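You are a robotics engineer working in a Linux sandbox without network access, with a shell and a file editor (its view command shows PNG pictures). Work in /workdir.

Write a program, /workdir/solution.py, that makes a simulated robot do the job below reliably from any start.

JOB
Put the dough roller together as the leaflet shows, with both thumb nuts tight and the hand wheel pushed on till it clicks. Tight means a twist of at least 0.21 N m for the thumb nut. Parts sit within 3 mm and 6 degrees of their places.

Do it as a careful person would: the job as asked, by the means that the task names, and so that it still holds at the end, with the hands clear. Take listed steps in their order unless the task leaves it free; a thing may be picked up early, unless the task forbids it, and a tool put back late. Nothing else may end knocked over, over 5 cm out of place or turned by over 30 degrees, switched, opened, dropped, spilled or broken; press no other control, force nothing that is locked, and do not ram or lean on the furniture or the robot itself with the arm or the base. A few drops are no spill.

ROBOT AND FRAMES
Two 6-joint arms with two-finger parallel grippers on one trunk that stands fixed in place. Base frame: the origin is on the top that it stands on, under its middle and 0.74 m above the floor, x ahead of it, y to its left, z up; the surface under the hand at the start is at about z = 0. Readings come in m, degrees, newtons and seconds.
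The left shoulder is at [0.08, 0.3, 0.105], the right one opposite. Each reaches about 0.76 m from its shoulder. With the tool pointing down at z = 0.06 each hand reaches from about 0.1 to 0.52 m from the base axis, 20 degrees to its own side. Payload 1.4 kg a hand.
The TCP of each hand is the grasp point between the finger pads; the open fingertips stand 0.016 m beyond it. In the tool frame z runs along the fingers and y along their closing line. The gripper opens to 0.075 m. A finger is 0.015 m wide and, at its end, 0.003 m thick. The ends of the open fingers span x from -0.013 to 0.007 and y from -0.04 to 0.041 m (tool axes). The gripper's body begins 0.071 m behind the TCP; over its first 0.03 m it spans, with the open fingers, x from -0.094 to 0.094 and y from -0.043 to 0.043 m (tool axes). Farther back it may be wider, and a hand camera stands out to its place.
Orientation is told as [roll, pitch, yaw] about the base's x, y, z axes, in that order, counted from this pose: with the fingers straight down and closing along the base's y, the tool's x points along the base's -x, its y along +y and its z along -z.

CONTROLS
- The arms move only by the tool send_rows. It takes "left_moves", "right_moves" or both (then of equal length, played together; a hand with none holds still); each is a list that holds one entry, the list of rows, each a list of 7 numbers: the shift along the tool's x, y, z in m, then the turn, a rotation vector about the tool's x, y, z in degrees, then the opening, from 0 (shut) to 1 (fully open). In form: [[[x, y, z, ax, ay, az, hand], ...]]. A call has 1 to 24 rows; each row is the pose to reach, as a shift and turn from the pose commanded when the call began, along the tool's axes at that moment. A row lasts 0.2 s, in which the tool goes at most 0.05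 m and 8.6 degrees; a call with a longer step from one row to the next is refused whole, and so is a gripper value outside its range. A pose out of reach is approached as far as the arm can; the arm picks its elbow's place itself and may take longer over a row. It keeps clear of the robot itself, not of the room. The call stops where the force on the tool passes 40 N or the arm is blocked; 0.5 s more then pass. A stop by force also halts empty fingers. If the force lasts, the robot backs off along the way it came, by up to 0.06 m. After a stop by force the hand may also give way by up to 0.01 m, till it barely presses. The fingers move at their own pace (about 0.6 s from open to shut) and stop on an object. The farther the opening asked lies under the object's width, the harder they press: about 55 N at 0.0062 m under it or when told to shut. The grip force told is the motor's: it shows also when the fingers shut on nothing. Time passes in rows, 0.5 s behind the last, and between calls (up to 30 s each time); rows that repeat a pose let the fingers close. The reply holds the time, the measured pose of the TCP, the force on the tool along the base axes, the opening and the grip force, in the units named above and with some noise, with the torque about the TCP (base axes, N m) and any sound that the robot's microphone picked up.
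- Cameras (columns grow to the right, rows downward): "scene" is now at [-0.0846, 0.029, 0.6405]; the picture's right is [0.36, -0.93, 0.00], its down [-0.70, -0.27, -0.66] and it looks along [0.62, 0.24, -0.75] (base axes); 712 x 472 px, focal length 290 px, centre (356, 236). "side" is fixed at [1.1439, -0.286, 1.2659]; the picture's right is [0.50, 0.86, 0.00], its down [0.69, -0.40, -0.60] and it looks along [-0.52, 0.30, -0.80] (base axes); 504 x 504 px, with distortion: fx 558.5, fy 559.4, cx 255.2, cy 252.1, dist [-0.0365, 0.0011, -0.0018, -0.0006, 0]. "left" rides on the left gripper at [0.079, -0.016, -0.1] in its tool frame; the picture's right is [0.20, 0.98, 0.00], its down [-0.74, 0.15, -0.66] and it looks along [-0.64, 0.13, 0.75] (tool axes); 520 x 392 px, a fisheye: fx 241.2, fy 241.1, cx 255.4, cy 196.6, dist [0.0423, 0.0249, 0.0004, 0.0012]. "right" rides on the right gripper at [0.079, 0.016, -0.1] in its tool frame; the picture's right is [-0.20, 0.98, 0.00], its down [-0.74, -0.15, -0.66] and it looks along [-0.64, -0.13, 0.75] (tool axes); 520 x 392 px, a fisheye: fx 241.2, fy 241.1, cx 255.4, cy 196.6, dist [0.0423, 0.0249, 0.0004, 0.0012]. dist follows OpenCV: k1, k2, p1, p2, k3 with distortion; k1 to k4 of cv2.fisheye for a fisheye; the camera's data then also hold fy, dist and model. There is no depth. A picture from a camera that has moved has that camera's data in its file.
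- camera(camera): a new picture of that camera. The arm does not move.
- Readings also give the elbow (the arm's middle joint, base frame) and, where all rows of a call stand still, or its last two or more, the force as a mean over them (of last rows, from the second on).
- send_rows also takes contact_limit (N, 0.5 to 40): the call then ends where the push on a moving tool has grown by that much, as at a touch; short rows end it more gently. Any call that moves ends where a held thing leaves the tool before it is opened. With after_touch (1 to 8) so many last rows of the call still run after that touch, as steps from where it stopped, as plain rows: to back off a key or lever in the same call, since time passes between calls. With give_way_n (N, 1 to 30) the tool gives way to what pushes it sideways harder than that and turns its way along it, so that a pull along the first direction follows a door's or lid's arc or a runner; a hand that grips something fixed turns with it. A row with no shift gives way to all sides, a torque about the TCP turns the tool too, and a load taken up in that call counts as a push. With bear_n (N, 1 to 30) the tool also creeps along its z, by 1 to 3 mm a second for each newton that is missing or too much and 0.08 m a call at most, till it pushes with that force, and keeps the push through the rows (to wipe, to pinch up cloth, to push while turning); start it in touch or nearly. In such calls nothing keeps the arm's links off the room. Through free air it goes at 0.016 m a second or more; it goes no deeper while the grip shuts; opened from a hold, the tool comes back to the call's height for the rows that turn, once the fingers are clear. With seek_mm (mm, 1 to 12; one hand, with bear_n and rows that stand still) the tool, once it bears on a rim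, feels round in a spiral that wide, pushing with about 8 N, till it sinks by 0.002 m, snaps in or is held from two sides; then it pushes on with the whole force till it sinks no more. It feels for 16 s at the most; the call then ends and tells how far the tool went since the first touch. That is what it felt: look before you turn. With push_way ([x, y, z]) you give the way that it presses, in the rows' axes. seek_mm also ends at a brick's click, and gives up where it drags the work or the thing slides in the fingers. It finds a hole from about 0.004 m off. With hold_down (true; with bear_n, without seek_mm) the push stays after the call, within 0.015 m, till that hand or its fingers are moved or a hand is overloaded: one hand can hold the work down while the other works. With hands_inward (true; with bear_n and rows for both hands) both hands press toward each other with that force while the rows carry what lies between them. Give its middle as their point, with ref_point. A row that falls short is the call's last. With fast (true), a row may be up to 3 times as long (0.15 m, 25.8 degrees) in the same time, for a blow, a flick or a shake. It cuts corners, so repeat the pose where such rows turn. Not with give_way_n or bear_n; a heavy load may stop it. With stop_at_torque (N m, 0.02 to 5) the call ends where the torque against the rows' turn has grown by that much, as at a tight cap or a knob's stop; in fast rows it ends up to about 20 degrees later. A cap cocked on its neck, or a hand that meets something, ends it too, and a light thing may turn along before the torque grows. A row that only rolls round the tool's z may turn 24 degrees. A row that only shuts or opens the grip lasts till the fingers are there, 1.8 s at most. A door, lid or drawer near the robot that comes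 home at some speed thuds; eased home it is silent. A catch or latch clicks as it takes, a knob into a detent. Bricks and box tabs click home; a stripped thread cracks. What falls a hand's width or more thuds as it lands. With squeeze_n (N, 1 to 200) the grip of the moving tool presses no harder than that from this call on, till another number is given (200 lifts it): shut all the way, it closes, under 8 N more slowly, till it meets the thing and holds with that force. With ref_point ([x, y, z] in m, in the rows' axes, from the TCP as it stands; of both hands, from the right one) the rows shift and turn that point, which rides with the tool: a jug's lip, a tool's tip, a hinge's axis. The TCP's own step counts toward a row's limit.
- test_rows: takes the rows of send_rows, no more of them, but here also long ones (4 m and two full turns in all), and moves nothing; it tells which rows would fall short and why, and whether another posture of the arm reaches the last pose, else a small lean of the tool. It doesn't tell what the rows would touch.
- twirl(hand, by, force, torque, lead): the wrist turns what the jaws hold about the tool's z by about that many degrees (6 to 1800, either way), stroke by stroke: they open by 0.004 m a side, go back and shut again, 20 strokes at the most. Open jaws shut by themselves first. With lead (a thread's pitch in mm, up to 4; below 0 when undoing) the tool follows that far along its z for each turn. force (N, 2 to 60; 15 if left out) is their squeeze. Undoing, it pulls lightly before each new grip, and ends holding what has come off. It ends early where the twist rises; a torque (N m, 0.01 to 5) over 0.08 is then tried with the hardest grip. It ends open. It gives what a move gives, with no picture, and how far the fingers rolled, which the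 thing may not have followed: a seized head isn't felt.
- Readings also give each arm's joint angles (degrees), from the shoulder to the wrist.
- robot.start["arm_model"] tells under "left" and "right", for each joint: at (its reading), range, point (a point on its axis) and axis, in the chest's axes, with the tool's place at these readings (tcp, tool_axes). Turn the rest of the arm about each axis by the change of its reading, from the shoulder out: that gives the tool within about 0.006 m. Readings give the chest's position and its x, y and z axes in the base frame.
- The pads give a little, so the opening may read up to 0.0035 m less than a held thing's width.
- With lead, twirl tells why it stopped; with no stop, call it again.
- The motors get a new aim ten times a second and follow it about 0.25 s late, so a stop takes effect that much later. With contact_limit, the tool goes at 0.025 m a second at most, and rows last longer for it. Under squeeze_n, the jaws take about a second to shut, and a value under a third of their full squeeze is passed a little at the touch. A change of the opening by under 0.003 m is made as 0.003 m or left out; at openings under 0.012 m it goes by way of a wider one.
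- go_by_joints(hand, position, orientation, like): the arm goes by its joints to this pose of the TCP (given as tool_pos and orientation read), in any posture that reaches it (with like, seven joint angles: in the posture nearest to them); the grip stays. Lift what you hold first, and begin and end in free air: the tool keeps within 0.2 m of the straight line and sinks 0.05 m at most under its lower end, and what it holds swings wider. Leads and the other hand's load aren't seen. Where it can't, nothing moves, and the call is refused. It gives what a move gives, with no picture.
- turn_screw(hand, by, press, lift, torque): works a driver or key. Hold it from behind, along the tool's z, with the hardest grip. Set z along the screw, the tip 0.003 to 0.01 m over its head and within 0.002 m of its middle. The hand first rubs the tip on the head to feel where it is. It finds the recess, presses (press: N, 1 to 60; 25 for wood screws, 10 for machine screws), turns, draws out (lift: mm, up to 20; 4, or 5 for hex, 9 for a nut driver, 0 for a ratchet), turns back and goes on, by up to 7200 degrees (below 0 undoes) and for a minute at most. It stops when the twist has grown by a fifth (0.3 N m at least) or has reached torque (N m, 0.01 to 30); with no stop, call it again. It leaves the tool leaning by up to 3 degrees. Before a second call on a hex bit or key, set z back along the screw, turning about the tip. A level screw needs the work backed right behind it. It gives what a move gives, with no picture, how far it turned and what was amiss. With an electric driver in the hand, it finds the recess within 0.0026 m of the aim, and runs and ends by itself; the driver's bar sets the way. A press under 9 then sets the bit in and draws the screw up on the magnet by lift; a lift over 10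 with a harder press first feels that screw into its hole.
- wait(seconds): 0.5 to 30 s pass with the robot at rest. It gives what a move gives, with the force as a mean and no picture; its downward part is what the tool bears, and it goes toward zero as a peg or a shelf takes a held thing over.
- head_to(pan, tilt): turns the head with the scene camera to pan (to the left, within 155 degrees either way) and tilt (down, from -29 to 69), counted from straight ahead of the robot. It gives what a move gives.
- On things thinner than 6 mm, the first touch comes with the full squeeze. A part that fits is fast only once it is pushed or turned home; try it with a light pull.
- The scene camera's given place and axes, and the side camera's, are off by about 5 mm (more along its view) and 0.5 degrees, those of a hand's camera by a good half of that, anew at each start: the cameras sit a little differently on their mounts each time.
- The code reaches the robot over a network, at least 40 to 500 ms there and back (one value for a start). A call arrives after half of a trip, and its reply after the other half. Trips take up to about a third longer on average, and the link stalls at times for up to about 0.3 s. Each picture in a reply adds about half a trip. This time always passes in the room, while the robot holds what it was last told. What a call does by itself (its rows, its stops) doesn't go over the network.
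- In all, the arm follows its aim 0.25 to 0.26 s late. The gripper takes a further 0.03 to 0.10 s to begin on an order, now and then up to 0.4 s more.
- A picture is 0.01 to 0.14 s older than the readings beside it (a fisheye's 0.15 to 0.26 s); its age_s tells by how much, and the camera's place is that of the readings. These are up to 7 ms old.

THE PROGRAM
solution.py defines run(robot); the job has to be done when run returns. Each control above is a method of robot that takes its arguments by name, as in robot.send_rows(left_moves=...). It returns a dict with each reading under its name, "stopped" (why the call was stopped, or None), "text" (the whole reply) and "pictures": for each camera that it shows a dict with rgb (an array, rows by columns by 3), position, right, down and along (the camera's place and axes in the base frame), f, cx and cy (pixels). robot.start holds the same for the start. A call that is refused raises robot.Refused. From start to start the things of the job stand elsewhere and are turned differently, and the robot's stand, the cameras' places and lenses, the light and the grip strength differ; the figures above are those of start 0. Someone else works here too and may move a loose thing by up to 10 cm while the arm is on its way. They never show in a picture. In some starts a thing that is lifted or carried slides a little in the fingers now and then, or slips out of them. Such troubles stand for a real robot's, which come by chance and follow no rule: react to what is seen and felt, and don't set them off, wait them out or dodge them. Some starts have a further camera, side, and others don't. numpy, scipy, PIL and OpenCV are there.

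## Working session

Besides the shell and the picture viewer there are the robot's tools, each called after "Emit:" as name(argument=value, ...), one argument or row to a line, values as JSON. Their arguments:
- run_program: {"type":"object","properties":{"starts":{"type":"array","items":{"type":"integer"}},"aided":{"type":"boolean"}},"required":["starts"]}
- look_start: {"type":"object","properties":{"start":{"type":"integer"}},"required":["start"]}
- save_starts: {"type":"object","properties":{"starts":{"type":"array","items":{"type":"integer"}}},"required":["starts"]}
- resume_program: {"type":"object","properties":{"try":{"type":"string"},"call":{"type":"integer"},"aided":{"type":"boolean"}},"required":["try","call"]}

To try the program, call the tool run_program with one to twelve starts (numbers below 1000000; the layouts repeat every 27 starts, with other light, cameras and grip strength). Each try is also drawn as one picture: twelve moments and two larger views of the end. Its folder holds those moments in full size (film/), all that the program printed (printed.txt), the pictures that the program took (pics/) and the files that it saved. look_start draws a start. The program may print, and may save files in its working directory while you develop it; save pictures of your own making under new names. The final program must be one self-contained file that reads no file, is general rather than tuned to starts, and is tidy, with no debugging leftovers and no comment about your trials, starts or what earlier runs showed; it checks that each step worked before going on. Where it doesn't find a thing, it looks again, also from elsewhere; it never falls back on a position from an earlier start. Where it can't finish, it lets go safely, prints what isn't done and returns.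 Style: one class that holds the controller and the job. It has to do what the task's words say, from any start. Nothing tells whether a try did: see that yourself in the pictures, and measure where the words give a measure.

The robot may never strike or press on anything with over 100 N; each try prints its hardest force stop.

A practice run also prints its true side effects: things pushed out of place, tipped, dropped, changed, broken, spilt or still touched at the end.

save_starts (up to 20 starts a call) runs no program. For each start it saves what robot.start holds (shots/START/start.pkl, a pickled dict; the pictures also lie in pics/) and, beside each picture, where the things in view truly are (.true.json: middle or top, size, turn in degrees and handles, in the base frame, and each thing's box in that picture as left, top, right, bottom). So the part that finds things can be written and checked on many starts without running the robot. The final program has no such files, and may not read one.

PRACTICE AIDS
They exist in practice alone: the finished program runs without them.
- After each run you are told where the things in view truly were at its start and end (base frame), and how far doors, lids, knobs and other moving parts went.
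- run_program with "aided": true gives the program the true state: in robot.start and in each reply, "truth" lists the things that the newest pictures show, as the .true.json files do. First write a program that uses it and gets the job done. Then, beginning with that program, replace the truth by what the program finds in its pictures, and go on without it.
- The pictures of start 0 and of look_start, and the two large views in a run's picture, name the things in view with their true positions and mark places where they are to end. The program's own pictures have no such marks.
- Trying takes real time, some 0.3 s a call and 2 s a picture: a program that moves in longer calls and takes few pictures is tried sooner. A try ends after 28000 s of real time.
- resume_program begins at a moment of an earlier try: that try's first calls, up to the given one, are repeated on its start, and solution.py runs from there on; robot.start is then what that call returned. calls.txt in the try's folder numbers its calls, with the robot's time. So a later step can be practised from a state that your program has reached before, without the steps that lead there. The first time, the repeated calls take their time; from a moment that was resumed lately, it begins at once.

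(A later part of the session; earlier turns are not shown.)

```bash
cd /workdir && cat src/d_vision.py src/e_hand.py
```

```text
# ---------------------------------------------------------------- pictures

def ramp(value, zero, one):
    return np.clip((value - zero) / (one - zero), 0, 1)


def view_of(picture):
    """A picture made ready for fitting: its lens, its colours, and where it is usable."""
    rgb = picture["rgb"].astype(np.float32)
    axes = np.array([picture["right"], picture["down"], picture["along"]], float).T
    view = Record(pose=pose(rot(rotvec(axes)), picture["position"]), fisheye=picture.get("model") == "fisheye",
                  focal=np.array([picture["f"], picture.get("fy", picture["f"])]),
                  centre=np.array([picture["cx"], picture["cy"]]), dist=picture.get("dist"), rgb=picture["rgb"],
                  sees=lambda P: P[:, 2] > 0.02)
    view.colour = cv2.GaussianBlur(rgb @ np.float32([[1 / 3, 1.2, 0.5], [1 / 3, -1.2, 0.5], [1 / 3, 0, -1]]), (0, 0), 0.6)
    view.free = np.zeros(rgb.shape[:2], np.uint8)
    view.free[2:-2, 2:-2] = 1
    if view.fisheye:
        view.free[norm(np.indices(rgb.shape[:2]).T - view.centre[::-1], axis=-1).T > 285] = 0
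    view.whole = view.free.copy()
    return view


def tints_of(view):
    """For each tint, how much each pixel looks like it rather than like the wooden table."""
    rgb, usable = view.rgb.astype(np.float32), view.free > 0
    r, g, b = np.moveaxis(np.log(cv2.GaussianBlur(rgb, (0, 0), 0.8) + 25), -1, 0)
    light, red, yellow = (r + g + b) / 3, 1.6 * (r - g), 1.2 * ((r + g) / 2 - b)
    grey = usable & (np.abs(red) < 0.22) & (np.abs(yellow) < 0.25) & (light > 4.0)
    if grey.sum() > 500:
        red, yellow = red - np.percentile(red[grey], 20), yellow - np.percentile(yellow[grey], 15)
    wood = np.float32(usable & (light > 4.3) & (red > 0.15) & (red < 0.75) & (yellow > 0.17) & (yellow < 1.6 * red) & (yellow > 0.8 * red))
    wide = [cv2.GaussianBlur(cv2.resize(wood * a, None, fx=0.25, fy=0.25, interpolation=cv2.INTER_AREA), (0, 0), 5)
            + 0.01 * np.median(a[wood > 0] if wood.any() else a) for a in (light, red, yellow, 1 + 0 * light)]
    table = [cv2.resize(a / wide[3], rgb.shape[1::-1]) for a in wide[:3]]
    light, hue = light - table[0], (red + yellow) / np.maximum(table[1] + table[2], 0.3)
    tints = np.zeros((6,) + rgb.shape[:2], np.float32)
    tints[WHITE] = ramp(hue, 0.65, 0.35) * ramp(yellow, -0.25, -0.15) * ramp(light, -0.2, 0.1)
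    tints[RED] = ramp(red - table[1], 0.1, 0.35) * ramp(red - yellow, 0.05, 0.2)
    tints[BLUE] = ramp(yellow, -0.05, -0.2)
    tints[BLACK] = ramp(hue + 0.5 * np.minimum(light + 0.2, 0), 0.7, 0.4) * ramp(yellow, -0.25, -0.1) * ramp(light, 0.15, -0.15)
    shine = ramp(light, 0.08, 0.22) * ramp(hue + light, 0.55, 0.8)
    tints[BRASS] = np.maximum(ramp(yellow - table[2], 0.12, 0.3), shine) * ramp(hue, 0.15, 0.35) * ramp(red - yellow, 0.3, 0.15)
    return tints


def project(view, P):
    """Pixels of points in the camera's frame."""
    if not view.fisheye:
        return P[..., :2] / np.maximum(P[..., 2:], 1e-3) * view.focal + view.centre
    off = np.hypot(P[..., 0], P[..., 1]) + 1e-12
    angle = np.minimum(np.arctan2(off, P[..., 2]), 1.4)
    bent = angle * np.polyval([*view.dist[::-1], 1], angle * angle)
    return P[..., :2] * (bent / off)[..., None] * view.focal + view.centre


def sample(image, pixels):
    flat = pixels.astype(np.float32).reshape(len(pixels), -1, 2)
    return cv2.remap(image, flat, None, cv2.INTER_LINEAR).reshape(pixels.shape[:-1] + image.shape[2:])


def read(view, T, P):
    """The colours along a band of points on a thing at T (base frame), its mean tints, and whether all of it is seen."""
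    pixels = project(view, apply(inv(view.pose) @ T, P))
    return Record(colour=sample(view.colour, pixels).mean(1), tints=[sample(t, pixels).mean() for t in view.tints],
                  seen=sample(view.free, pixels).min() > 0)


def finger_lines(side, width):
    return (FINGERS + np.array([[Y], [-Y]]) * width / 2) * [1, side, 1]


def hide(view, P, border=2):
    """Marks the picture as unusable within the hull of these points (camera frame)."""
    hull = cv2.convexHull(np.int32(np.clip(project(view, P), -5000, 5000).round()))
    cv2.fillPoly(view.free, [hull], 0)
    cv2.polylines(view.free, [hull], True, 0, 2 * border)


def hide_hand(view, side, width, mount):
    share = np.linspace(0, 1, 5)[:, None, None]
    body = np.array([[8, -62, -68], [8, 0, -68], [8, 62, -68], [8, 62, -110], [8, -62, -110]]) / 1e3
    roots = [line[0] + np.array([[6, 0, 0], [-90, 0, 0], [6, -line[0, 1] * 1e3, 0], [-90, -line[0, 1] * 1e3, 0]]) / 1e3
             for line in finger_lines(side, width)]
    for corners in (*finger_lines(side, width), body, *roots):
        hide(view, apply(inv(mount), (corners * share + np.roll(corners, 1, 0) * (1 - share)).reshape(-1, 3)))


def hide_balls(view, balls):
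    """Marks the picture as unusable behind these balls (base frame)."""
    P = apply(inv(view.pose), balls[:, :3])
    for pixel, depth, radius in zip(project(view, P), P[:, 2], balls[:, 3]):
        if depth > 0.1 and norm(pixel) < 3000:
            cv2.circle(view.free, tuple(map(int, pixel)), int(1.15 * view.focal[0] * radius / depth + 4), 0, -1)


def past_fingers(P, eye, width):
    """Which points (tool frame) the hand's camera sees beside or before the fingers."""
    seen = P[:, 2] > -0.06
    for axis, level in ((0, 0.007), (1, width / 2), (1, -width / 2)):
        share = (level - eye[axis]) / (P[:, axis] - eye[axis] + 1e-12)
        x, y, z = (eye + share[:, None] * (P - eye)).T * 1e3
        thick = np.interp(-z, [-15, 12, 50], [3, 8, 24])
        inside = (z < 16) & (x < 7.5) & (x > np.interp(-z, [-16, 2, 33, 68], [-6, -22, -48, -82]))
        inside &= (np.abs(y) > 500 * width - 0.8) & (np.abs(y) < 500 * width + thick + 1)
        seen &= ~(inside & (share > 0) & (share < 1.004))
    return seen


def finger_edges(side, width):
    """Points on the fingers' outlines: place, tangent and weight, as edges_in gives them."""
    P, tangent = [], []
    for line, (k, count) in product(finger_lines(side, width), ((0, 5), (1, 20), (2, 10), (4, 14), (5, 10))):
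        P.append(line[k] + np.linspace(0.1, 0.9, count)[:, None] * (line[k + 1] - line[k]))
        tangent.append(np.tile(0.002 * unit(line[k + 1] - line[k]), (count, 1)))
    return np.vstack(P), np.vstack(tangent), np.ones(sum(map(len, P)))


def find_mount(view, side, width):
    """Where the hand's camera sits in the tool frame, from the fingers that it sees."""
    nominal = inv(np.diag([1, side, 1, 1]) @ MOUNT @ np.diag([side, 1, 1, 1]))
    edges = P, tangent, _ = finger_edges(side, width)
    pixels = project(view, apply(nominal, P))
    normals = unit(project(view, apply(nominal, P + 0.01 * tangent)) - pixels)[:, ::-1] * [1, -1]
    middles = pixels.reshape(2, -1, 2).mean(1).repeat(len(P) // 2, 0)
    normals *= np.sign(((pixels - middles) * normals).sum(1))[:, None]
    shifts = np.array(list(product(np.arange(-0.012, 0.0121, 0.0015), repeat=3)))
    pixels = project(view, apply(nominal, P + shifts[:, None]))
    light = np.log(cv2.GaussianBlur(view.colour[..., 0], (0, 0), 1.0) + 15)
    contrast = np.clip(sample(light, pixels + 2 * normals) - sample(light, pixels - 2 * normals), -0.3, 0.3).mean(1)
    found = align(view, edges, nominal @ shift(shifts[contrast.argmax()]), nominal, variance(3, 3, 3, 0.2, 0.2, 0.2), (3, 2, 2, 1.5))
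    return inv(found.pose), found.quality


def edges_in(view, shape, T, others=()):
    """The visible edge points of a shape at pose T; `others` are (shape, pose) that may hide them. Camera frame."""
    index, P, _ = seen_edges(shape, inv(T)[:3, 3])
    rays = apply(T, P)
    keep = np.flatnonzero((sample(view.free, project(view, rays)) > 0) & view.sees(rays)) if len(P) else index
    for other, where in others:
        back = inv(where)
        keep = keep[ray_hits(other, back[:3, 3], rays[keep] @ back[:3, :3].T).min(1) > 0.997]
    return P[keep], shape.tangent[index[keep]] * shape.step, shape.weight[index[keep]]


def match(view, pixels, normals, reach):
    """The offset along each normal to the likeliest edge in the picture, and how clear that edge is."""
    step = 0.5 if reach < 4 else 1.0
    across = np.arange(-reach - 1.5 * step - 0.5, reach + 1.5 * step + 0.51, step)
    along = np.multiply.outer([-1.0, 0, 1], normals[:, ::-1] * [1, -1]).swapaxes(0, 1)
    strip = sample(view.colour, pixels[:, None, None] + across[:, None, None] * normals[:, None, None] + along[:, None]).mean(2)
    k = round(1 / step)
    slope = norm(strip[:, k:] - strip[:, :-k], axis=-1) / (strip[..., 0].mean(1, keepdims=True) + 25)
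    across = (across[k:] + across[:-k]) / 2
    peak = (slope[:, 1:-1] >= slope[:, 2:]) & (slope[:, 1:-1] > slope[:, :-2])
    best = (peak * np.sqrt(np.minimum(slope[:, 1:-1], 0.2)) * np.exp(-(across[1:-1] / reach) ** 2)).argmax(1) + 1
    rows = np.arange(len(best))
    a, b, c = (slope[rows, best + k] for k in (-1, 0, 1))
    offset = across[best] + step * np.clip(0.5 * (a - c) / (a - 2 * b + c - 1e-9), -0.5, 0.5)
    return offset, ramp(b, 0.015, 0.075) * peak[rows, best - 1] * (sample(view.free, pixels + offset[:, None] * normals) > 0)


def align(view, edges, T, prior, spread, reaches):
    """Moves pose T till the edge points lie on the picture's edges. `spread` is the prior's covariance.

    A seventh unknown lets the outline swell by a fraction of a pixel, as blur makes it do."""
    P, tangent, weight = edges
    if len(P) < 8:
        return Record(pose=T, quality=0.0, support=0.0, information=np.zeros((6, 6)))
    stiffness = np.eye(7) / 0.2 ** 2
    stiffness[:6, :6] = np.linalg.inv(spread)
    for reach in reaches:
        Q = apply(T, P)
        pixels = project(view, Q)
        run = (project(view, Q + 0.01 * tangent @ T[:3, :3].T) - pixels) * 100
        normals = unit(run)[:, ::-1] * [1, -1]
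        offset, clear = match(view, pixels, normals, reach)
        share = weight * np.minimum(1, norm(run, axis=1) / 2)
        slope = np.stack([((project(view, Q + 1e-5 * e) - pixels) * normals).sum(1) * 1e5 for e in T[:3, :3].T], 1)
        swell = (slope * (P - P.mean(0))).sum(1)
        J = np.column_stack([slope, np.cross(P, slope), unit(swell) * np.sqrt(len(P))])
        back, d = np.r_[gap(np.eye(4), inv(T) @ prior), 0], np.zeros(7)
        for scale in (0.6, 0.6, 0.25, 0.25, 0.25):
            trust = share * clear / (1 + ((offset - J @ d) / max(0.5, reach * scale)) ** 2) ** 2
            H = (J.T * trust) @ J
            d = np.linalg.solve(H + stiffness, J.T @ (trust * offset) + stiffness @ back)
        T = T @ twist(d[:6])
    support = (share * clear * (np.abs(offset - J @ d) < 0.8)).sum()
    return Record(pose=T, quality=support / share.sum(), support=support,
                  information=H[:6, :6] - np.outer(H[6, :6], H[6, :6]) / (H[6, 6] + stiffness[6, 6]))


def fit(view, shape, T, spread, others=(), prior=None, wide=False):
    prior = T if prior is None else prior
    for reaches in [(14, 10, 7)] * wide + [(4, 3, 3), (2, 2, 1.5)]:
        found = align(view, edges_in(view, shape, T, others), T, prior, spread, reaches)
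        T = found.pose
    return found


def agreement(view, shape, poses, depth):
    """For each pose (camera frame), how well the colours change across the shape's outline."""
    eyes = inv(poses)[:, :3, 3] - shape.centre
    _, first, group = np.unique(np.round(np.column_stack([4 * unit(eyes), 2 * np.log2(norm(eyes, axis=1))])),
                                axis=0, return_index=True, return_inverse=True)
    marks = np.float32([outline(shape, eye + shape.centre) for eye in eyes[first]])[group]
    poses, stack, score, usable = np.float32(poses), view.tints.reshape(6, -1), 0, True
    height, width = view.free.shape
    for way in (-1, 1):
        pixels = project(view, apply(poses, marks[..., :3] + way * depth * marks[..., 3:6]))
        cell = np.int32(np.clip(pixels[..., 1] + 0.5, 0, height - 1)) * width + np.int32(np.clip(pixels[..., 0] + 0.5, 0, width - 1))
        score, usable = score - way * stack[marks[..., 6].astype(int), cell], usable & (view.free.ravel()[cell] > 0)
    return (score * usable).sum(1) / np.maximum(usable.sum(1), 0.6 * usable.shape[1])


def climb(view, shape, poses, spread, rounds=5, count=300):
    """A random search round these poses (camera frame), narrowing as it goes. Gives the best and its score."""
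    random, root = np.random.default_rng(0), np.linalg.cholesky(spread + 1e-14 * np.eye(6))
    pixel = norm(apply(poses[0], shape.centre)) / view.focal[0]
    reach = np.sqrt(np.diag(spread)[:3].max() + np.diag(spread)[3:].max() * shape.extent.max() ** 2 / 2)
    for k in range(rounds):
        steps = random.normal(size=(count, 6)) @ root.T * 0.55 ** k
        poses = np.concatenate([poses, poses[np.arange(count) % len(poses)] @ pose(rot(steps[:, 3:]), steps[:, :3])])
        score = agreement(view, shape, poses, float(np.clip(reach * 0.55 ** k / 2, 1.5 * pixel, 0.008)))
        poses = poses[np.argsort(-score)[:8]]
    return poses[0], score.max()


def variance(*sigma):
    """A pose's covariance from its spread: three lengths in mm, three angles in degrees."""
    return np.diag(np.r_[np.array(sigma[:3]) / 1e3, rad(sigma[3:])] ** 2)


def spot(view, kind, centre, radius, count, allowed=None):
    """Looks for things of a kind that stand on the table round `centre`. Gives fits in the base frame, best first."""
    shape, rest, eye = SHAPES[kind], RESTS[kind], inv(view.pose)
    size = norm(shape.extent[:2])
    step = float(np.clip(size / 6, 0.005, 0.012))
    grid = np.array(list(product(np.arange(-radius, radius + step, step), repeat=2))) + centre[:2]
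    main = max(shape.solids, key=lambda s: (s.tint != PLAIN) * s.half.prod() * (norm(s.mid[:2]) < 0.02))
    grid = np.column_stack([grid, 0 * grid[:, 0] + apply(rest, main.mid)[2]])
    pixels = project(view, apply(eye, grid)).reshape(round(len(grid) ** 0.5), -1, 2)
    likely = np.where(sample(view.free, pixels) > 0, sample(view.tints[main.tint], pixels), size > 0.15).ravel() > 0.3
    grid = grid[likely | (kind in ("leaflet", "frame"))]
    grid = grid[allowed(grid)] if allowed and len(grid) else grid
    if not len(grid):
        return []
    period = PERIODS.get(kind, 2 * np.pi)
    yaws = np.arange(-period / 2, period / 2, min(1.6 * step / size, 0.5))
    pick = np.random.default_rng(0).permutation(len(grid) * len(yaws))[:30000]
    spots = np.column_stack([grid[pick // len(yaws), :2], yaws[pick % len(yaws)]])
    poses = eye @ planar(*spots.T) @ rest
    score = np.concatenate([agreement(view, shape, poses[k:k + 3000], min(0.8 * step, 0.008)) for k in range(0, len(poses), 3000)])
    turn = np.degrees(yaws[1] - yaws[0]) if len(yaws) > 1 else 0.1
    level = np.kron(np.eye(2), rest[:3, :3].T)
    found = []
    while len(found) < count and score.max() > 0.15:
        close = norm(spots[:, :2] - spots[score.argmax(), :2], axis=1) < max(0.03, 0.35 * size)
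        tries, left = [], np.where(close, score, -1)
        while len(tries) < 3 and left.max() > 0.65 * score.max():
            best = left.argmax()
            T, colour = climb(view, shape, poses[best:best + 1], level @ variance(*[step * 1e3] * 2, 1.5, 0, 0, turn) @ level.T, 4, 150)
            tries.append(fit(view, shape, T, level @ variance(5, 5, 2, 0.5, 0.5, 8) @ level.T))
            tries[-1].colour = colour
            left[np.abs(wrap(spots[:, 2] - spots[best, 2], period)) < 0.6] = -1
        found.append(max(tries, key=lambda f: f.quality + 2 * f.colour))
        found[-1].pose = view.pose @ found[-1].pose
        score[close] = -1
    return sorted(found, key=lambda f: -f.quality - f.colour)


def spot_tins(view, xs, ys):
    """Looks for tins by their edges alone, since they mirror the table's colour. Gives poses in the base frame."""
    shape, eye = SHAPES["tin"], view.pose[:3, 3]
    x, y = np.array(list(product(xs, ys))).T
    poses = inv(view.pose) @ planar(x, y, np.arctan2(y - eye[1], x - eye[0]))
    _, P, out = seen_edges(shape, inv(poses)[:, :3, 3].mean(0))
    inner, outer = (project(view, apply(poses, P + way * 0.005 * out)) for way in (-1, 1))
    a, b = sample(view.colour, inner), sample(view.colour, outer)
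    contrast = np.minimum(norm(a - b, axis=-1) / (a[..., 0] + b[..., 0] + 50), 0.1)
    score, found = (contrast * sample(view.free, inner) * sample(view.free, outer)).mean(1), []
    for _ in range(3):
        close = np.hypot(x - x[score.argmax()], y - y[score.argmax()]) < 0.1
        fits = [fit(view, shape, T, variance(10, 10, 2, 0.3, 0.3, 0.1)) for T in poses[np.argsort(-score * close)[:4]]]
        found.append(max(fits, key=lambda f: f.quality * f.support))
        score[close] = 0
    return [view.pose @ f.pose for f in found if f.quality > 0.42 and f.support > 70]


# ---------------------------------------------------------------- the hand's bulk, and ways to hold things

def hand_balls(side, width):
    """Rows of place (tool frame) and radius that fill the hand."""
    rows = [(x, y, -85.5, 14.5) for x, y in product(np.linspace(-80, -7, 6), np.linspace(-29, 29, 5))]
    for t in np.linspace(0, 1, 9):
        rows += [(-89 + 91 * t, y, -76, 5) for y in (-38, 38)] + [(x, -38 + 76 * t, -76, 5) for x in (-89, 2)]
    rows += [(-44, 0, z, 30) for z in (-120, -145)] + [(89, -18 * side, -112, 20)] + [(x, 0, -135, 14) for x in (0, 30, 60)]
    for z, r in ((13.5, 2), (9, 2), (4.5, 2.2), (0, 2.4), (-6, 3), (-13, 3.8), (-22, 5.5), (-33, 8), (-46, 11), (-60, 12)):
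        far = np.interp(-z, [-15.3, 2, 33, 58], [-6, -23, -58, -94])
        rows += [(x, s * (500 * width + r), z, r) for x in np.linspace(7 - r, far + r, 6) for s in (-1, 1)]
    return np.array(rows) / 1e3


def link_balls(points):
    """Balls along the arm's links, from the points on its joints' axes."""
    balls = []
    for first, radius, count in ((1, 0.045, 7), (2, 0.04, 8), (3, 0.04, 3)):
        share = np.linspace(0, 1, count)[:, None]
        P = points[..., first, None, :] * (1 - share) + points[..., first + 1, None, :] * share
        balls.append(np.concatenate([P, 0 * P[..., :1] + radius], -1))
    return np.concatenate(balls, -2)


def room_for(P, radius, obstacles, enough=0.03):
    """The least distance of each set of balls from the obstacles, which are (shape, pose)."""
    radius, flat = np.broadcast_to(radius, P.shape[:-1]).ravel(), P.reshape(-1, 3).T.copy()
    room = np.full(len(radius), enough)
    for shape, T in obstacles:
        middle, half = apply(T, shape.centre), np.abs(T[:3, :3]) @ shape.extent + enough
        near = np.flatnonzero(flat[2] - radius < middle[2] + half[2])
        for k in (0, 1):
            near = near[np.abs(flat[k, near] - middle[k]) - radius[near] < half[k]]
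        if len(near):
            room[near] = np.minimum(room[near], distance(shape, apply(inv(T), flat[:, near].T)) - radius[near])
    return room.reshape(P.shape[:-1]).min(-1)


def room_at_bases(P, radius):
    """The least distance of each set of balls from the space that the robot keeps free round its arms' feet."""
    P = np.abs(np.stack([P[..., 0], np.abs(P[..., 1]), P[..., 2]], -1) - arm_base(1))
    foot, column = (norm(np.maximum(P - core, 0), axis=-1) for core in ([0.017, 0.091, 0.039], [0, 0, 0.13]))
    return (np.minimum(foot - 0.032, column - 0.066) - radius).min(-1)


TIP = np.array([0.001, 0, 0.012])


def holds(points, headings, leans, best_lean, tilts=(0,), tip=TIP):
    """Tool poses in a part's frame with the fingertips at these points (mm), and how awkward each is."""
    rows = np.array([(*p, h, lean, t) for p, h, lean, t in product(points, headings, leans, tilts)])
    R = Rotation.from_euler("ZXY", rows[:, [3, 5, 4]] * [1, 1, -1], degrees=True).as_matrix() @ DOWN
    return pose(R, rows[:, :3] / 1e3 - R @ tip), ((rows[:, 4] - best_lean) / 50) ** 2 + (rows[:, 5] / 40) ** 2 + (rows[:, 1] / 45) ** 2


def turned(axis, degrees):
    return pose(rot(np.outer(rad(degrees), axis)))


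def handling(grasps, width, entry, turns, above=None, fall=0, loose=0, span=0, way=Z, mass=0.0, turn_cost=0.0,
             skews=(0,), tilts=(0,), tolerance=(0.6, 0.6, 2.5, 2, 2, 1.5)):
    """How a kind of part is held (`width`) and where it begins to engage (`entry`, along `way` from its seat).

    `turns` are the ways round in which it may go in, `fall` is how far it may slide home by itself, and `loose`
    how far from home it then stays. It engages `span` to either side of its middle. In a tight place the fingers
    may come askew or tilted, since they right the part as they close."""
    return Record(grasps=grasps[0], cost=grasps[1], width=width / 1e3, entry=entry / 1e3, above=(above or entry + 28) / 1e3,
                  fall=fall / 1e3, loose=loose / 1e3, ends=np.outer([-span, span], Y) / 1e3, way=way, mass=mass, turns=turns,
                  turn_cost=turn_cost + np.zeros(len(turns)), skews=list(product(skews, tilts)), tolerance=variance(*tolerance))


LEANS, HALF_TURN = range(-45, 51, 5), turned(Z, [0, 180])
NUT_RIM = (0, 0, 12)
LOWER_AXIS = SLOT_FLOOR + BRASS_HEIGHT
UPPER_AXIS = LOWER_AXIS + BLUE_HEIGHT
BLOCK = dict(width=25.4, turns=HALF_TURN, skews=(0, 15, -15, 30, -30), tilts=(0, 20, -20))
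ROLLER = dict(grasps=holds([(0, 0, 0)], (-90, 90), LEANS, -15, range(-30, 31, 10), 0 * TIP), width=44, entry=9, span=CHEEK,
              mass=0.68, turns=turned(Y, range(-40, 41, 10)), turn_cost=(np.arange(-40, 41, 10) / 35) ** 2,
              tolerance=(0.8, 0.8, 2.5, 0.7, 6, 0.5))
HANDLING = {
    "bearing": handling(holds([(0, 0, 11)], (0, 180), LEANS, 10), entry=POST_TOP - SLOT_FLOOR, fall=45, mass=0.08, **BLOCK),
    "block": handling(holds([(0, 0, 30)], (0, 180), LEANS, 10), entry=POST_TOP - LOWER_AXIS, fall=20, mass=0.04, **BLOCK),
    "cap": handling(holds([(0, 0, 16)], (0, 180), LEANS, 10), entry=POST_TOP - UPPER_AXIS, fall=15, mass=0.08, **BLOCK),
    "drive roller": handling(above=POST_TOP - LOWER_AXIS + 20, **ROLLER),
    "upper roller": handling(above=POST_TOP - UPPER_AXIS + 25, **ROLLER),
    "bridge": handling(holds([(0, y, 13) for y in (0, 25, -25, 55, -55)], (-90, 90), LEANS, -15), 22, STUD_TOP - POST_TOP,
                       (turned(Y, [0, -4, -8])[:, None] @ HALF_TURN).reshape(-1, 4, 4), fall=6, span=CHEEK, mass=0.2,
                       turn_cost=np.repeat([0, 1.5, 4], 2), skews=(0, 15, -15, 30, -30), tolerance=(0.4, 0.4, 2, 0.7, 2, 0.2)),
    "nut": handling(holds([NUT_RIM], range(0, 360, 20), range(0, 51, 5), 20), 31, STUD_TOP - NUT_SEAT,
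                    turned(Z, range(0, 360, 20)), loose=7.5),
    "plate": handling(holds([(0, y, 7) for y in (0, 20, -20, 45, -45, 70, -70)], (-90, 90), LEANS, -15), 55,
                      REST_PIN_TOP - REST_TOP, (turned(Y, [0, 5])[:, None] @ HALF_TURN).reshape(-1, 4, 4), above=29, fall=9,
                      span=PLATE_Y, turn_cost=np.repeat([0, 1.5], 2), skews=(0, 8, -8, 15, -15), tolerance=(0.5, 0.5, 2, 1, 2, 0.3)),
    "wheel": handling(holds([(-29, 0, 5)], (0,), range(10, 61, 5), 25), 16, 18, turned(Y, range(-30, 31, 10)), way=-Y),
}

# Look-alikes are sought together, and large things first.
ROLLERS = ("drive roller", "upper roller")
ON_STANDS = (*ROLLERS, "wheel")
FAMILIES = [ROLLERS, ("wheel",), ("plate",), ("bridge",), ("block",), ("bearing", "cap"), ("nut",)]

# The leaflet's steps: a kind of part, and its seats in the frame.
STEPS = [(kind, [shift(np.array(seat) / 1e3) for seat in seats]) for kind, seats in (
    ("bearing", [(0, s * CHEEK, SLOT_FLOOR) for s in (1, -1)]),
    ("drive roller", [(0, 0, LOWER_AXIS)]),
    ("block", [(0, s * CHEEK, LOWER_AXIS) for s in (1, -1)]),
    ("upper roller", [(0, 0, UPPER_AXIS)]),
    ("cap", [(0, s * CHEEK, UPPER_AXIS) for s in (1, -1)]),
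    ("bridge", [(0, 0, POST_TOP)]),
    ("nut", [(STUD, s * CHEEK, NUT_SEAT) for s in (1, -1)]),
    ("plate", [(s * PLATE_X, 0, REST_TOP) for s in (1, -1)]),
    ("wheel", [(0, -147, LOWER_AXIS)]))]
```

```bash
cd /workdir && cat src/f_control.py
```

```text
# ---------------------------------------------------------------- the controller and the job

PLAY = rad([0.5, 1.1, 1.0, 1.2, 1.1, 0.8])          # how far a joint's aim must lead before friction lets it go
SCATTER = rad([0.15, 0.2, 0.3, 0.15, 0.1, 0.1])     # how exactly a joint then stops
STIFFNESS = np.array([80.0, 80, 80, 10, 10, 10])    # N m per radian
UNMODELLED = np.diag(np.r_[rad([0.2] * 6), 0, 0] ** 2)
LIFT, UNFOLD = np.array([0.0, -1, 0, 0, 0, 0]), np.array([0.0, 0, -1, 0, 0, 0])
TOUCH, MARGIN, HOVER = 0.0015, 0.025, 0.045
STROKE_STEP = 7.0                                   # degrees between the grasps round a nut
TWIST, WRIST_DRAG = 0.45, 0.25                      # N m: what a nut is given, and what friction adds to the reading


class Assembler:
    def __init__(self, robot):
        self.robot = robot
        self.arms = [Record(name=name, side=side, held=None, failed=[], opening=FULL_OPENING, lead=np.array([-PLAY, PLAY]),
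                            error=np.zeros(8), doubt=np.diag(np.r_[rad([1.5, 1.2, 1.2, 3.5, 2, 2]), 0.006, 0.006] ** 2))
                     for name, side in (("left", 1), ("right", -1))]
        self.things, self.fitted, self.fixtures, self.mistaken = [], [], [], []
        self.frame, self.snapped = None, False
        self.take(robot.start)

    # ------------------------------------------------------------ where the arms are
    # A posture holds the joints as the motors read them. `error` is what the cameras show them to be off by.

    def take(self, reply):
        self.reply = reply
        self.snapped |= "snap" in reply.get("text", "")
        for arm in self.arms:
            R = Rotation.from_euler("xyz", reply[arm.name + "_orientation"], degrees=True).as_matrix() @ DOWN
            arm.q, arm.width = inverse(arm.side, pose(R, reply[arm.name + "_tool_pos"])), reply[arm.name + "_width"]
            if np.isnan(arm.q).any():
                angles = np.delete(reply[arm.name + "_joint angles"], 2) - 90 * np.eye(6)[4]
                arm.q = rad(angles) * [-arm.side, 1, 1, 1, arm.side, -arm.side]

    def tool(self, arm, q=None):
        return shift([*arm.error[6:], 0]) @ forward(arm.side, (arm.q if q is None else q) + arm.error[:6])[0]

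    def posture(self, arm, T):
        return inverse(arm.side, shift([*-arm.error[6:], 0]) @ T) - arm.error[:6]

    def motion(self, arm, point, q=None):
        """How each joint moves and turns a point that rides with the tool."""
        return jacobian(arm.side, (arm.q if q is None else q) + arm.error[:6], point - [*arm.error[6:], 0])

    def balls(self, arm, q, width):
        T, points, _ = forward(arm.side, q + arm.error[:6])
        hand = hand_balls(arm.side, width)
        P = apply(T, hand[:, :3])
        hand = np.concatenate([P, np.broadcast_to(hand[:, 3:], P.shape[:-1] + (1,))], -1)
        return np.concatenate([hand, link_balls(points)], -2) + [*arm.error[6:], 0, 0]

    def obstacles(self, without=None):
        return self.fixtures + [(SHAPES[t.kind], t.pose) for t in self.things + self.fitted
                                if t is not without and not any(t is arm.held for arm in self.arms)]

    def room(self, arm, q, width, without=None, floor=-0.006):
        """For each posture, how far the arm and what it holds stay from everything else."""
        balls, hand = self.balls(arm, q, width), hand_balls(arm.side, width)
        if arm.held and arm.held is not without:
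            P = SHAPES[arm.held.kind].P
            P = apply(self.tool(arm, q) @ arm.held.grip, P[::len(P) // 250 + 1])
            balls = np.concatenate([balls, np.concatenate([P, 0 * P[..., :1]], -1)], -2)
        T, points, axes = forward(arm.side, q)
        wrist_out = ((points[..., 4, :] - points[..., 0, :]) * np.cross(axes[..., 1, :], Z)).sum(-1) - 0.06
        return np.min([(balls[..., 2] - balls[..., 3]).min(-1) - floor, wrist_out, room_at_bases(apply(T, hand[:, :3]), hand[:, 3]),
                       room_for(balls[..., :3], balls[..., 3], self.obstacles(without))], 0)

    # ------------------------------------------------------------ moving

    def bend(self, arm, q, force, point):
        """How far the aim must lie beyond a posture for this force at a point."""
        return np.asarray(force) @ self.motion(arm, point, q)[:3] / STIFFNESS

    def sag(self, arm, q):
        if not arm.held:
            return 0 * q
        return self.bend(arm, q, 9.8 * HANDLING[arm.held.kind].mass * Z, (self.tool(arm, q) @ arm.held.grip)[:3, 3])

    def rest(self, arm, q):
        """The aim at which no joint wants to leave a posture."""
        return q + arm.lead.mean(0) + self.sag(arm, q)

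    def anchor(self, arm):
        """Sets the aim anew where the arm stands, or just above if that is refused, since rows count from the aim."""
        for lift in np.arange(0, 0.2, 0.02):
            arm.aim = np.clip(self.rest(arm, arm.q) + lift * (LIFT + UNFOLD), LOW + 0.01, HIGH - 0.01)
            T = forward(arm.side, arm.aim)[0]
            with suppress(self.robot.Refused):
                return self.take(self.robot.go_by_joints(
                    hand=arm.name, position=T[:3, 3].tolist(), like=list(self.reply[arm.name + "_joint angles"]),
                    orientation=Rotation.from_matrix(T[:3, :3] @ DOWN).as_euler("xyz", degrees=True).tolist()))
        raise RuntimeError(f"the {arm.name} arm is stuck")

    def play(self, arm, aims, pace=1.0, **options):
        """Leads the arm's aim through these joint angles. False if something stopped it."""
        rows = [arm.aim]
        for aim in np.clip(aims, LOW + 0.002, HIGH - 0.002):
            T = forward(arm.side, np.linspace(rows[-1], aim, 9))[0]
            steps = gap(T[:-1], T[1:])
            count = 8 * max(norm(steps[:, :3], axis=1).max() / 0.047, norm(steps[:, 3:], axis=1).max() / rad(8.2),
                            np.abs(aim - rows[-1]).max() / rad(80)) / pace
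            rows += list(np.linspace(rows[-1], aim, int(count) + 2)[1:])
        for first in range(1, len(rows), 24):
            part = np.array(rows[first - 1:first + 24])
            T = forward(arm.side, part)[0]
            steps = gap(np.eye(4), inv(T[0]) @ T[1:])
            moves = np.column_stack([steps[:, :3], np.degrees(steps[:, 3:]), [arm.opening / FULL_OPENING] * len(steps)])
            self.take(self.robot.send_rows(**{arm.name + "_moves": [moves.tolist()]}, **options))
            arm.aim = part[-1]
            if self.reply["stopped"] or "out of reach" in self.reply["text"]:
                self.anchor(arm)
                return False
        return True

    def follow(self, arm, path, pace=1.0, pause=0, relax=True, free=True):
        """Goes through postures, leading each joint by its play, and relaxes at the end."""
        aims, last, way = [], arm.q, np.zeros(6)
        for q in path:
            before, way = way, np.where(np.abs(q - last) > rad(0.03), np.sign(q - last), 0)
            lead = arm.lead.mean(0) + way * (arm.lead[1] - arm.lead[0]) / 2
            if (way != before).any() and (pause or not aims):
                aims.append(last + lead + self.sag(arm, last))
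            aims += [q + lead + self.sag(arm, q)] * (1 + pause)
            last, run = q, np.abs(q - last)
        aims += [aims[-1]] * (3 - pause) + [self.rest(arm, last)] * relax
        arm.doubt = arm.doubt + UNMODELLED * min(4 * norm(last - arm.q) ** 2, 4)
        arrived = self.play(arm, aims, pace)
        if arrived and free:
            miss = np.clip(last - arm.q, -0.025, 0.025) * (run > rad(0.6)) * (0.2 if run.max() < rad(25) else 0.07)
            arm.lead = np.clip(arm.lead + miss * [1 + (way < 0), 1 + (way > 0)], [-2.2 * PLAY, 0.3 * PLAY], [-0.3 * PLAY, 2.2 * PLAY])
        return arrived

    def glide(self, arm, T, pace=0.5, **options):
        """Takes the tool straight to a pose."""
        start = self.tool(arm)
        path = self.posture(arm, between(start, T, int(norm(T[:3, 3] - start[:3, 3]) / 0.02) + 1))
        if np.isnan(path[-1]).any():
            return False
        return self.follow(arm, path[~np.isnan(path).any(1)], pace, **options)

    def trim(self, arm, T, point, tolerance, tries=3):
        """Brings the tool to a pose with as few joints as will do. `point` (tool frame) is what has to be right.

        Friction allows no small steps, so a joint takes a run-up for them. True if the tool had to be moved."""
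        scale = 1 / np.sqrt(np.diag(tolerance))
        for done in range(tries):
            here = self.tool(arm) @ shift(point)
            miss = gap(here, T @ shift(point)) * scale
            J, options = self.motion(arm, here[:3, 3]) * scale[:, None], []
            for used in np.array(list(product((False, True), repeat=6))):
                change = np.zeros(6)
                change[used] = np.linalg.solve(J[:, used].T @ J[:, used] + 400 * np.eye(used.sum()), J[:, used].T @ miss)
                change = np.clip(arm.q + change, LOW + 0.02, HIGH - 0.02) * used - arm.q * used
                options.append((norm(miss - J @ change) ** 2 + norm(J * SCATTER * used) ** 2 + 0.5 * used.any(), change))
            change = min(options, key=lambda option: option[0])[1]
            if np.abs(miss).max() < 1 or not change.any():
                return done > 0
            run_up = -np.sign(change) * rad(0.8) * (np.abs(change) < rad(0.7))
            if not self.follow(arm, [arm.q + run_up] * int(run_up.any()) + [arm.q + change], pause=1):
                break
        return True

    def route(self, arm, goal):
        """Postures that lead to the goal clear of everything: straight, over the top, or by a detour."""
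        start, random = arm.q, np.random.default_rng(0)
        ends = self.room(arm, np.array([start, goal]), arm.opening, floor=0.04)
        ups = [(q, LIFT if q[1] > 0.15 or q[2] < 1.1 else UNFOLD) for q in (start, goal)]

        def shortfall(path):
            q = np.vstack([np.linspace(a, b, int(np.abs(b - a).max() / 0.025) + 2) for a, b in zip([start] + path, path)])
            P = self.tool(arm, q)[:, :3, 3]
            gone = np.r_[0, np.cumsum(norm(np.diff(P, axis=0), axis=1))]
            need = np.minimum(MARGIN, np.minimum(ends[0] + 0.15 * gone, ends[1] + 0.15 * (gone[-1] - gone)) - 0.002)
            return (need - self.room(arm, q, arm.opening, floor=0.04)).max()

        def routes():
            yield [goal]
            for lifts in sorted(product(range(5), repeat=2), key=sum)[1:]:
                yield [q + rad(10) * lift * up for (q, up), lift in zip(ups, lifts) if lift] + [goal]
            for _ in range(150):
                via = [q + random.uniform(5, 35) * rad(up + random.normal(size=6) * [0.3, 0.2, 0.5, 0.7, 0.5, 0.7]) for q, up in ups]
                yield [np.clip(q, LOW + 0.05, HIGH - 0.05) for q in via] + [goal]

        best = (np.inf, None)
        for count, path in enumerate(routes()):
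            best = min(best, (shortfall(path), path), key=lambda option: option[0])
            if best[0] <= (0.003 if count > 24 else 0):
                break
        return best[1]

    def travel(self, arm, goal):
        """Goes to a posture, with the other arm out of the way. False if it doesn't get there."""
        other = self.arms[arm is self.arms[0]]
        if other.q[0] * other.side < 1.2 or self.tool(other)[2, 3] < 0.18:
            self.follow(other, self.route(other, self.parked(other)), pause=1)
        for _ in range(2):
            if np.abs(arm.q - goal).max() > 0.06:
                self.follow(arm, self.route(arm, np.clip(goal, LOW, HIGH)), pause=1)
        return np.abs(arm.q - goal).max() < 0.15

    def parked(self, arm, heading=75):
        return rad([heading * arm.side, -15, 95, 82, 0, 0])

    def set_fingers(self, arm, opening):
        arm.opening = min(opening, FULL_OPENING)
        self.play(arm, [arm.aim] * 2)

    def relax(self, arm):
        self.play(arm, [self.rest(arm, arm.q)])

    def rise(self, arm, height, way=Z):
        """Moves the tool straight up, or as nearly so as the joints allow."""
        if not self.glide(arm, shift(height * way) @ self.tool(arm)) or self.reply["stopped"]:
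            self.follow(arm, [arm.q + LIFT * height / 0.4], 0.5)

    # ------------------------------------------------------------ looking

    def look(self, arm):
        return self.hand_view(arm, self.robot.camera(camera=arm.name)["pictures"][arm.name])

    def hand_view(self, arm, picture):
        view = view_of(picture)
        hide_hand(view, arm.side, arm.width, arm.mount)
        view.pose, view.tints = self.tool(arm) @ arm.mount, tints_of(view)
        return view

    def look_round(self, pan, tilt):
        self.take(self.robot.head_to(pan=pan, tilt=tilt))
        return self.robot.camera(camera="scene")["pictures"]["scene"]

    def scene_view(self, picture):
        view = view_of(picture)
        for arm in self.arms:
            hide_balls(view, self.balls(arm, arm.q, arm.width))
        view.tints = tints_of(view)
        return view

    def screens(self, arm, view, without):
        """What may hide a thing in this view, in the camera's frame."""
        eye = inv(view.pose)
        screens = [(shape, eye @ T) for shape, T in self.obstacles() if T is not without and shape is not SHAPES["leaflet"]]
        return screens + ([(SHAPES[arm.held.kind], inv(arm.mount) @ arm.held.grip)] if arm and arm.held else [])

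    def sight(self, arm, view, shape, T, doubt):
        """Fits a thing that stands at about T, and learns from it how far the arm's readings are off."""
        H = -np.kron(np.eye(2), T[:3, :3].T) @ np.column_stack([self.motion(arm, T[:3, 3]), np.eye(6)[:, :2]])
        spread = H @ (arm.doubt + UNMODELLED) @ H.T + doubt
        expected, others = inv(view.pose) @ T, self.screens(arm, view, T)
        found = fit(view, shape, expected, spread, others)
        if found.quality < 0.85:
            found = max(found, fit(view, shape, climb(view, shape, expected[None], 2 * spread)[0], spread, others, expected),
                        key=lambda f: f.quality)
        d = gap(np.eye(4), inv(expected) @ found.pose)
        found.surprise = d @ np.linalg.solve(spread, d)
        if found.quality < 0.55 or found.support < 25 or found.surprise > 40:
            return None
        gain = arm.doubt @ H.T @ np.linalg.inv(spread)
        arm.error = arm.error + gain @ d
        arm.doubt = arm.doubt - gain @ (spread - np.linalg.inv(found.information + np.linalg.inv(spread))) @ gain.T + 0.02 * UNMODELLED
        view.pose = self.tool(arm) @ arm.mount
        return view.pose @ found.pose

    def sight_frame(self, arm, view):
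        seen = self.sight(arm, view, SHAPES["frame"], self.frame, variance(0.5, 0.5, 0.3, 0.05, 0.05, 0.1))
        if seen is not None:
            arm.frame = seen
        return seen is not None

    def sight_held(self, arm, view):
        """Finds how the held part sits in the fingers."""
        thing, eye = arm.held, inv(arm.mount)
        shape, expected = SHAPES[thing.kind], eye @ thing.grip
        close = Record(**vars(view) | {"free": view.whole, "sees": lambda P: past_fingers(apply(arm.mount, P), arm.mount[:3, 3], arm.width)})
        others = [(other, inv(view.pose) @ T) for other, T in self.obstacles()]
        back = inv(thing.grip)
        carry = np.kron(np.eye(2), back[:3, :3])
        carry[:3, 3:] = np.cross(back[:3, 3], back[:3, :3].T).T
        spread = carry @ variance(2, 1, 2, 1.5, 4, 1.5) @ carry.T
        found = fit(close, shape, expected, spread, others)
        if found.quality < 0.8:
            found = max(found, fit(close, shape, expected, spread, others, wide=True),
                        fit(close, shape, climb(view, shape, expected[None], 6 * spread)[0], spread, others), key=lambda f: f.quality)
        if found.quality > 0.55:
            thing.grip = arm.mount @ found.pose
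        return found.quality > 0.55
```

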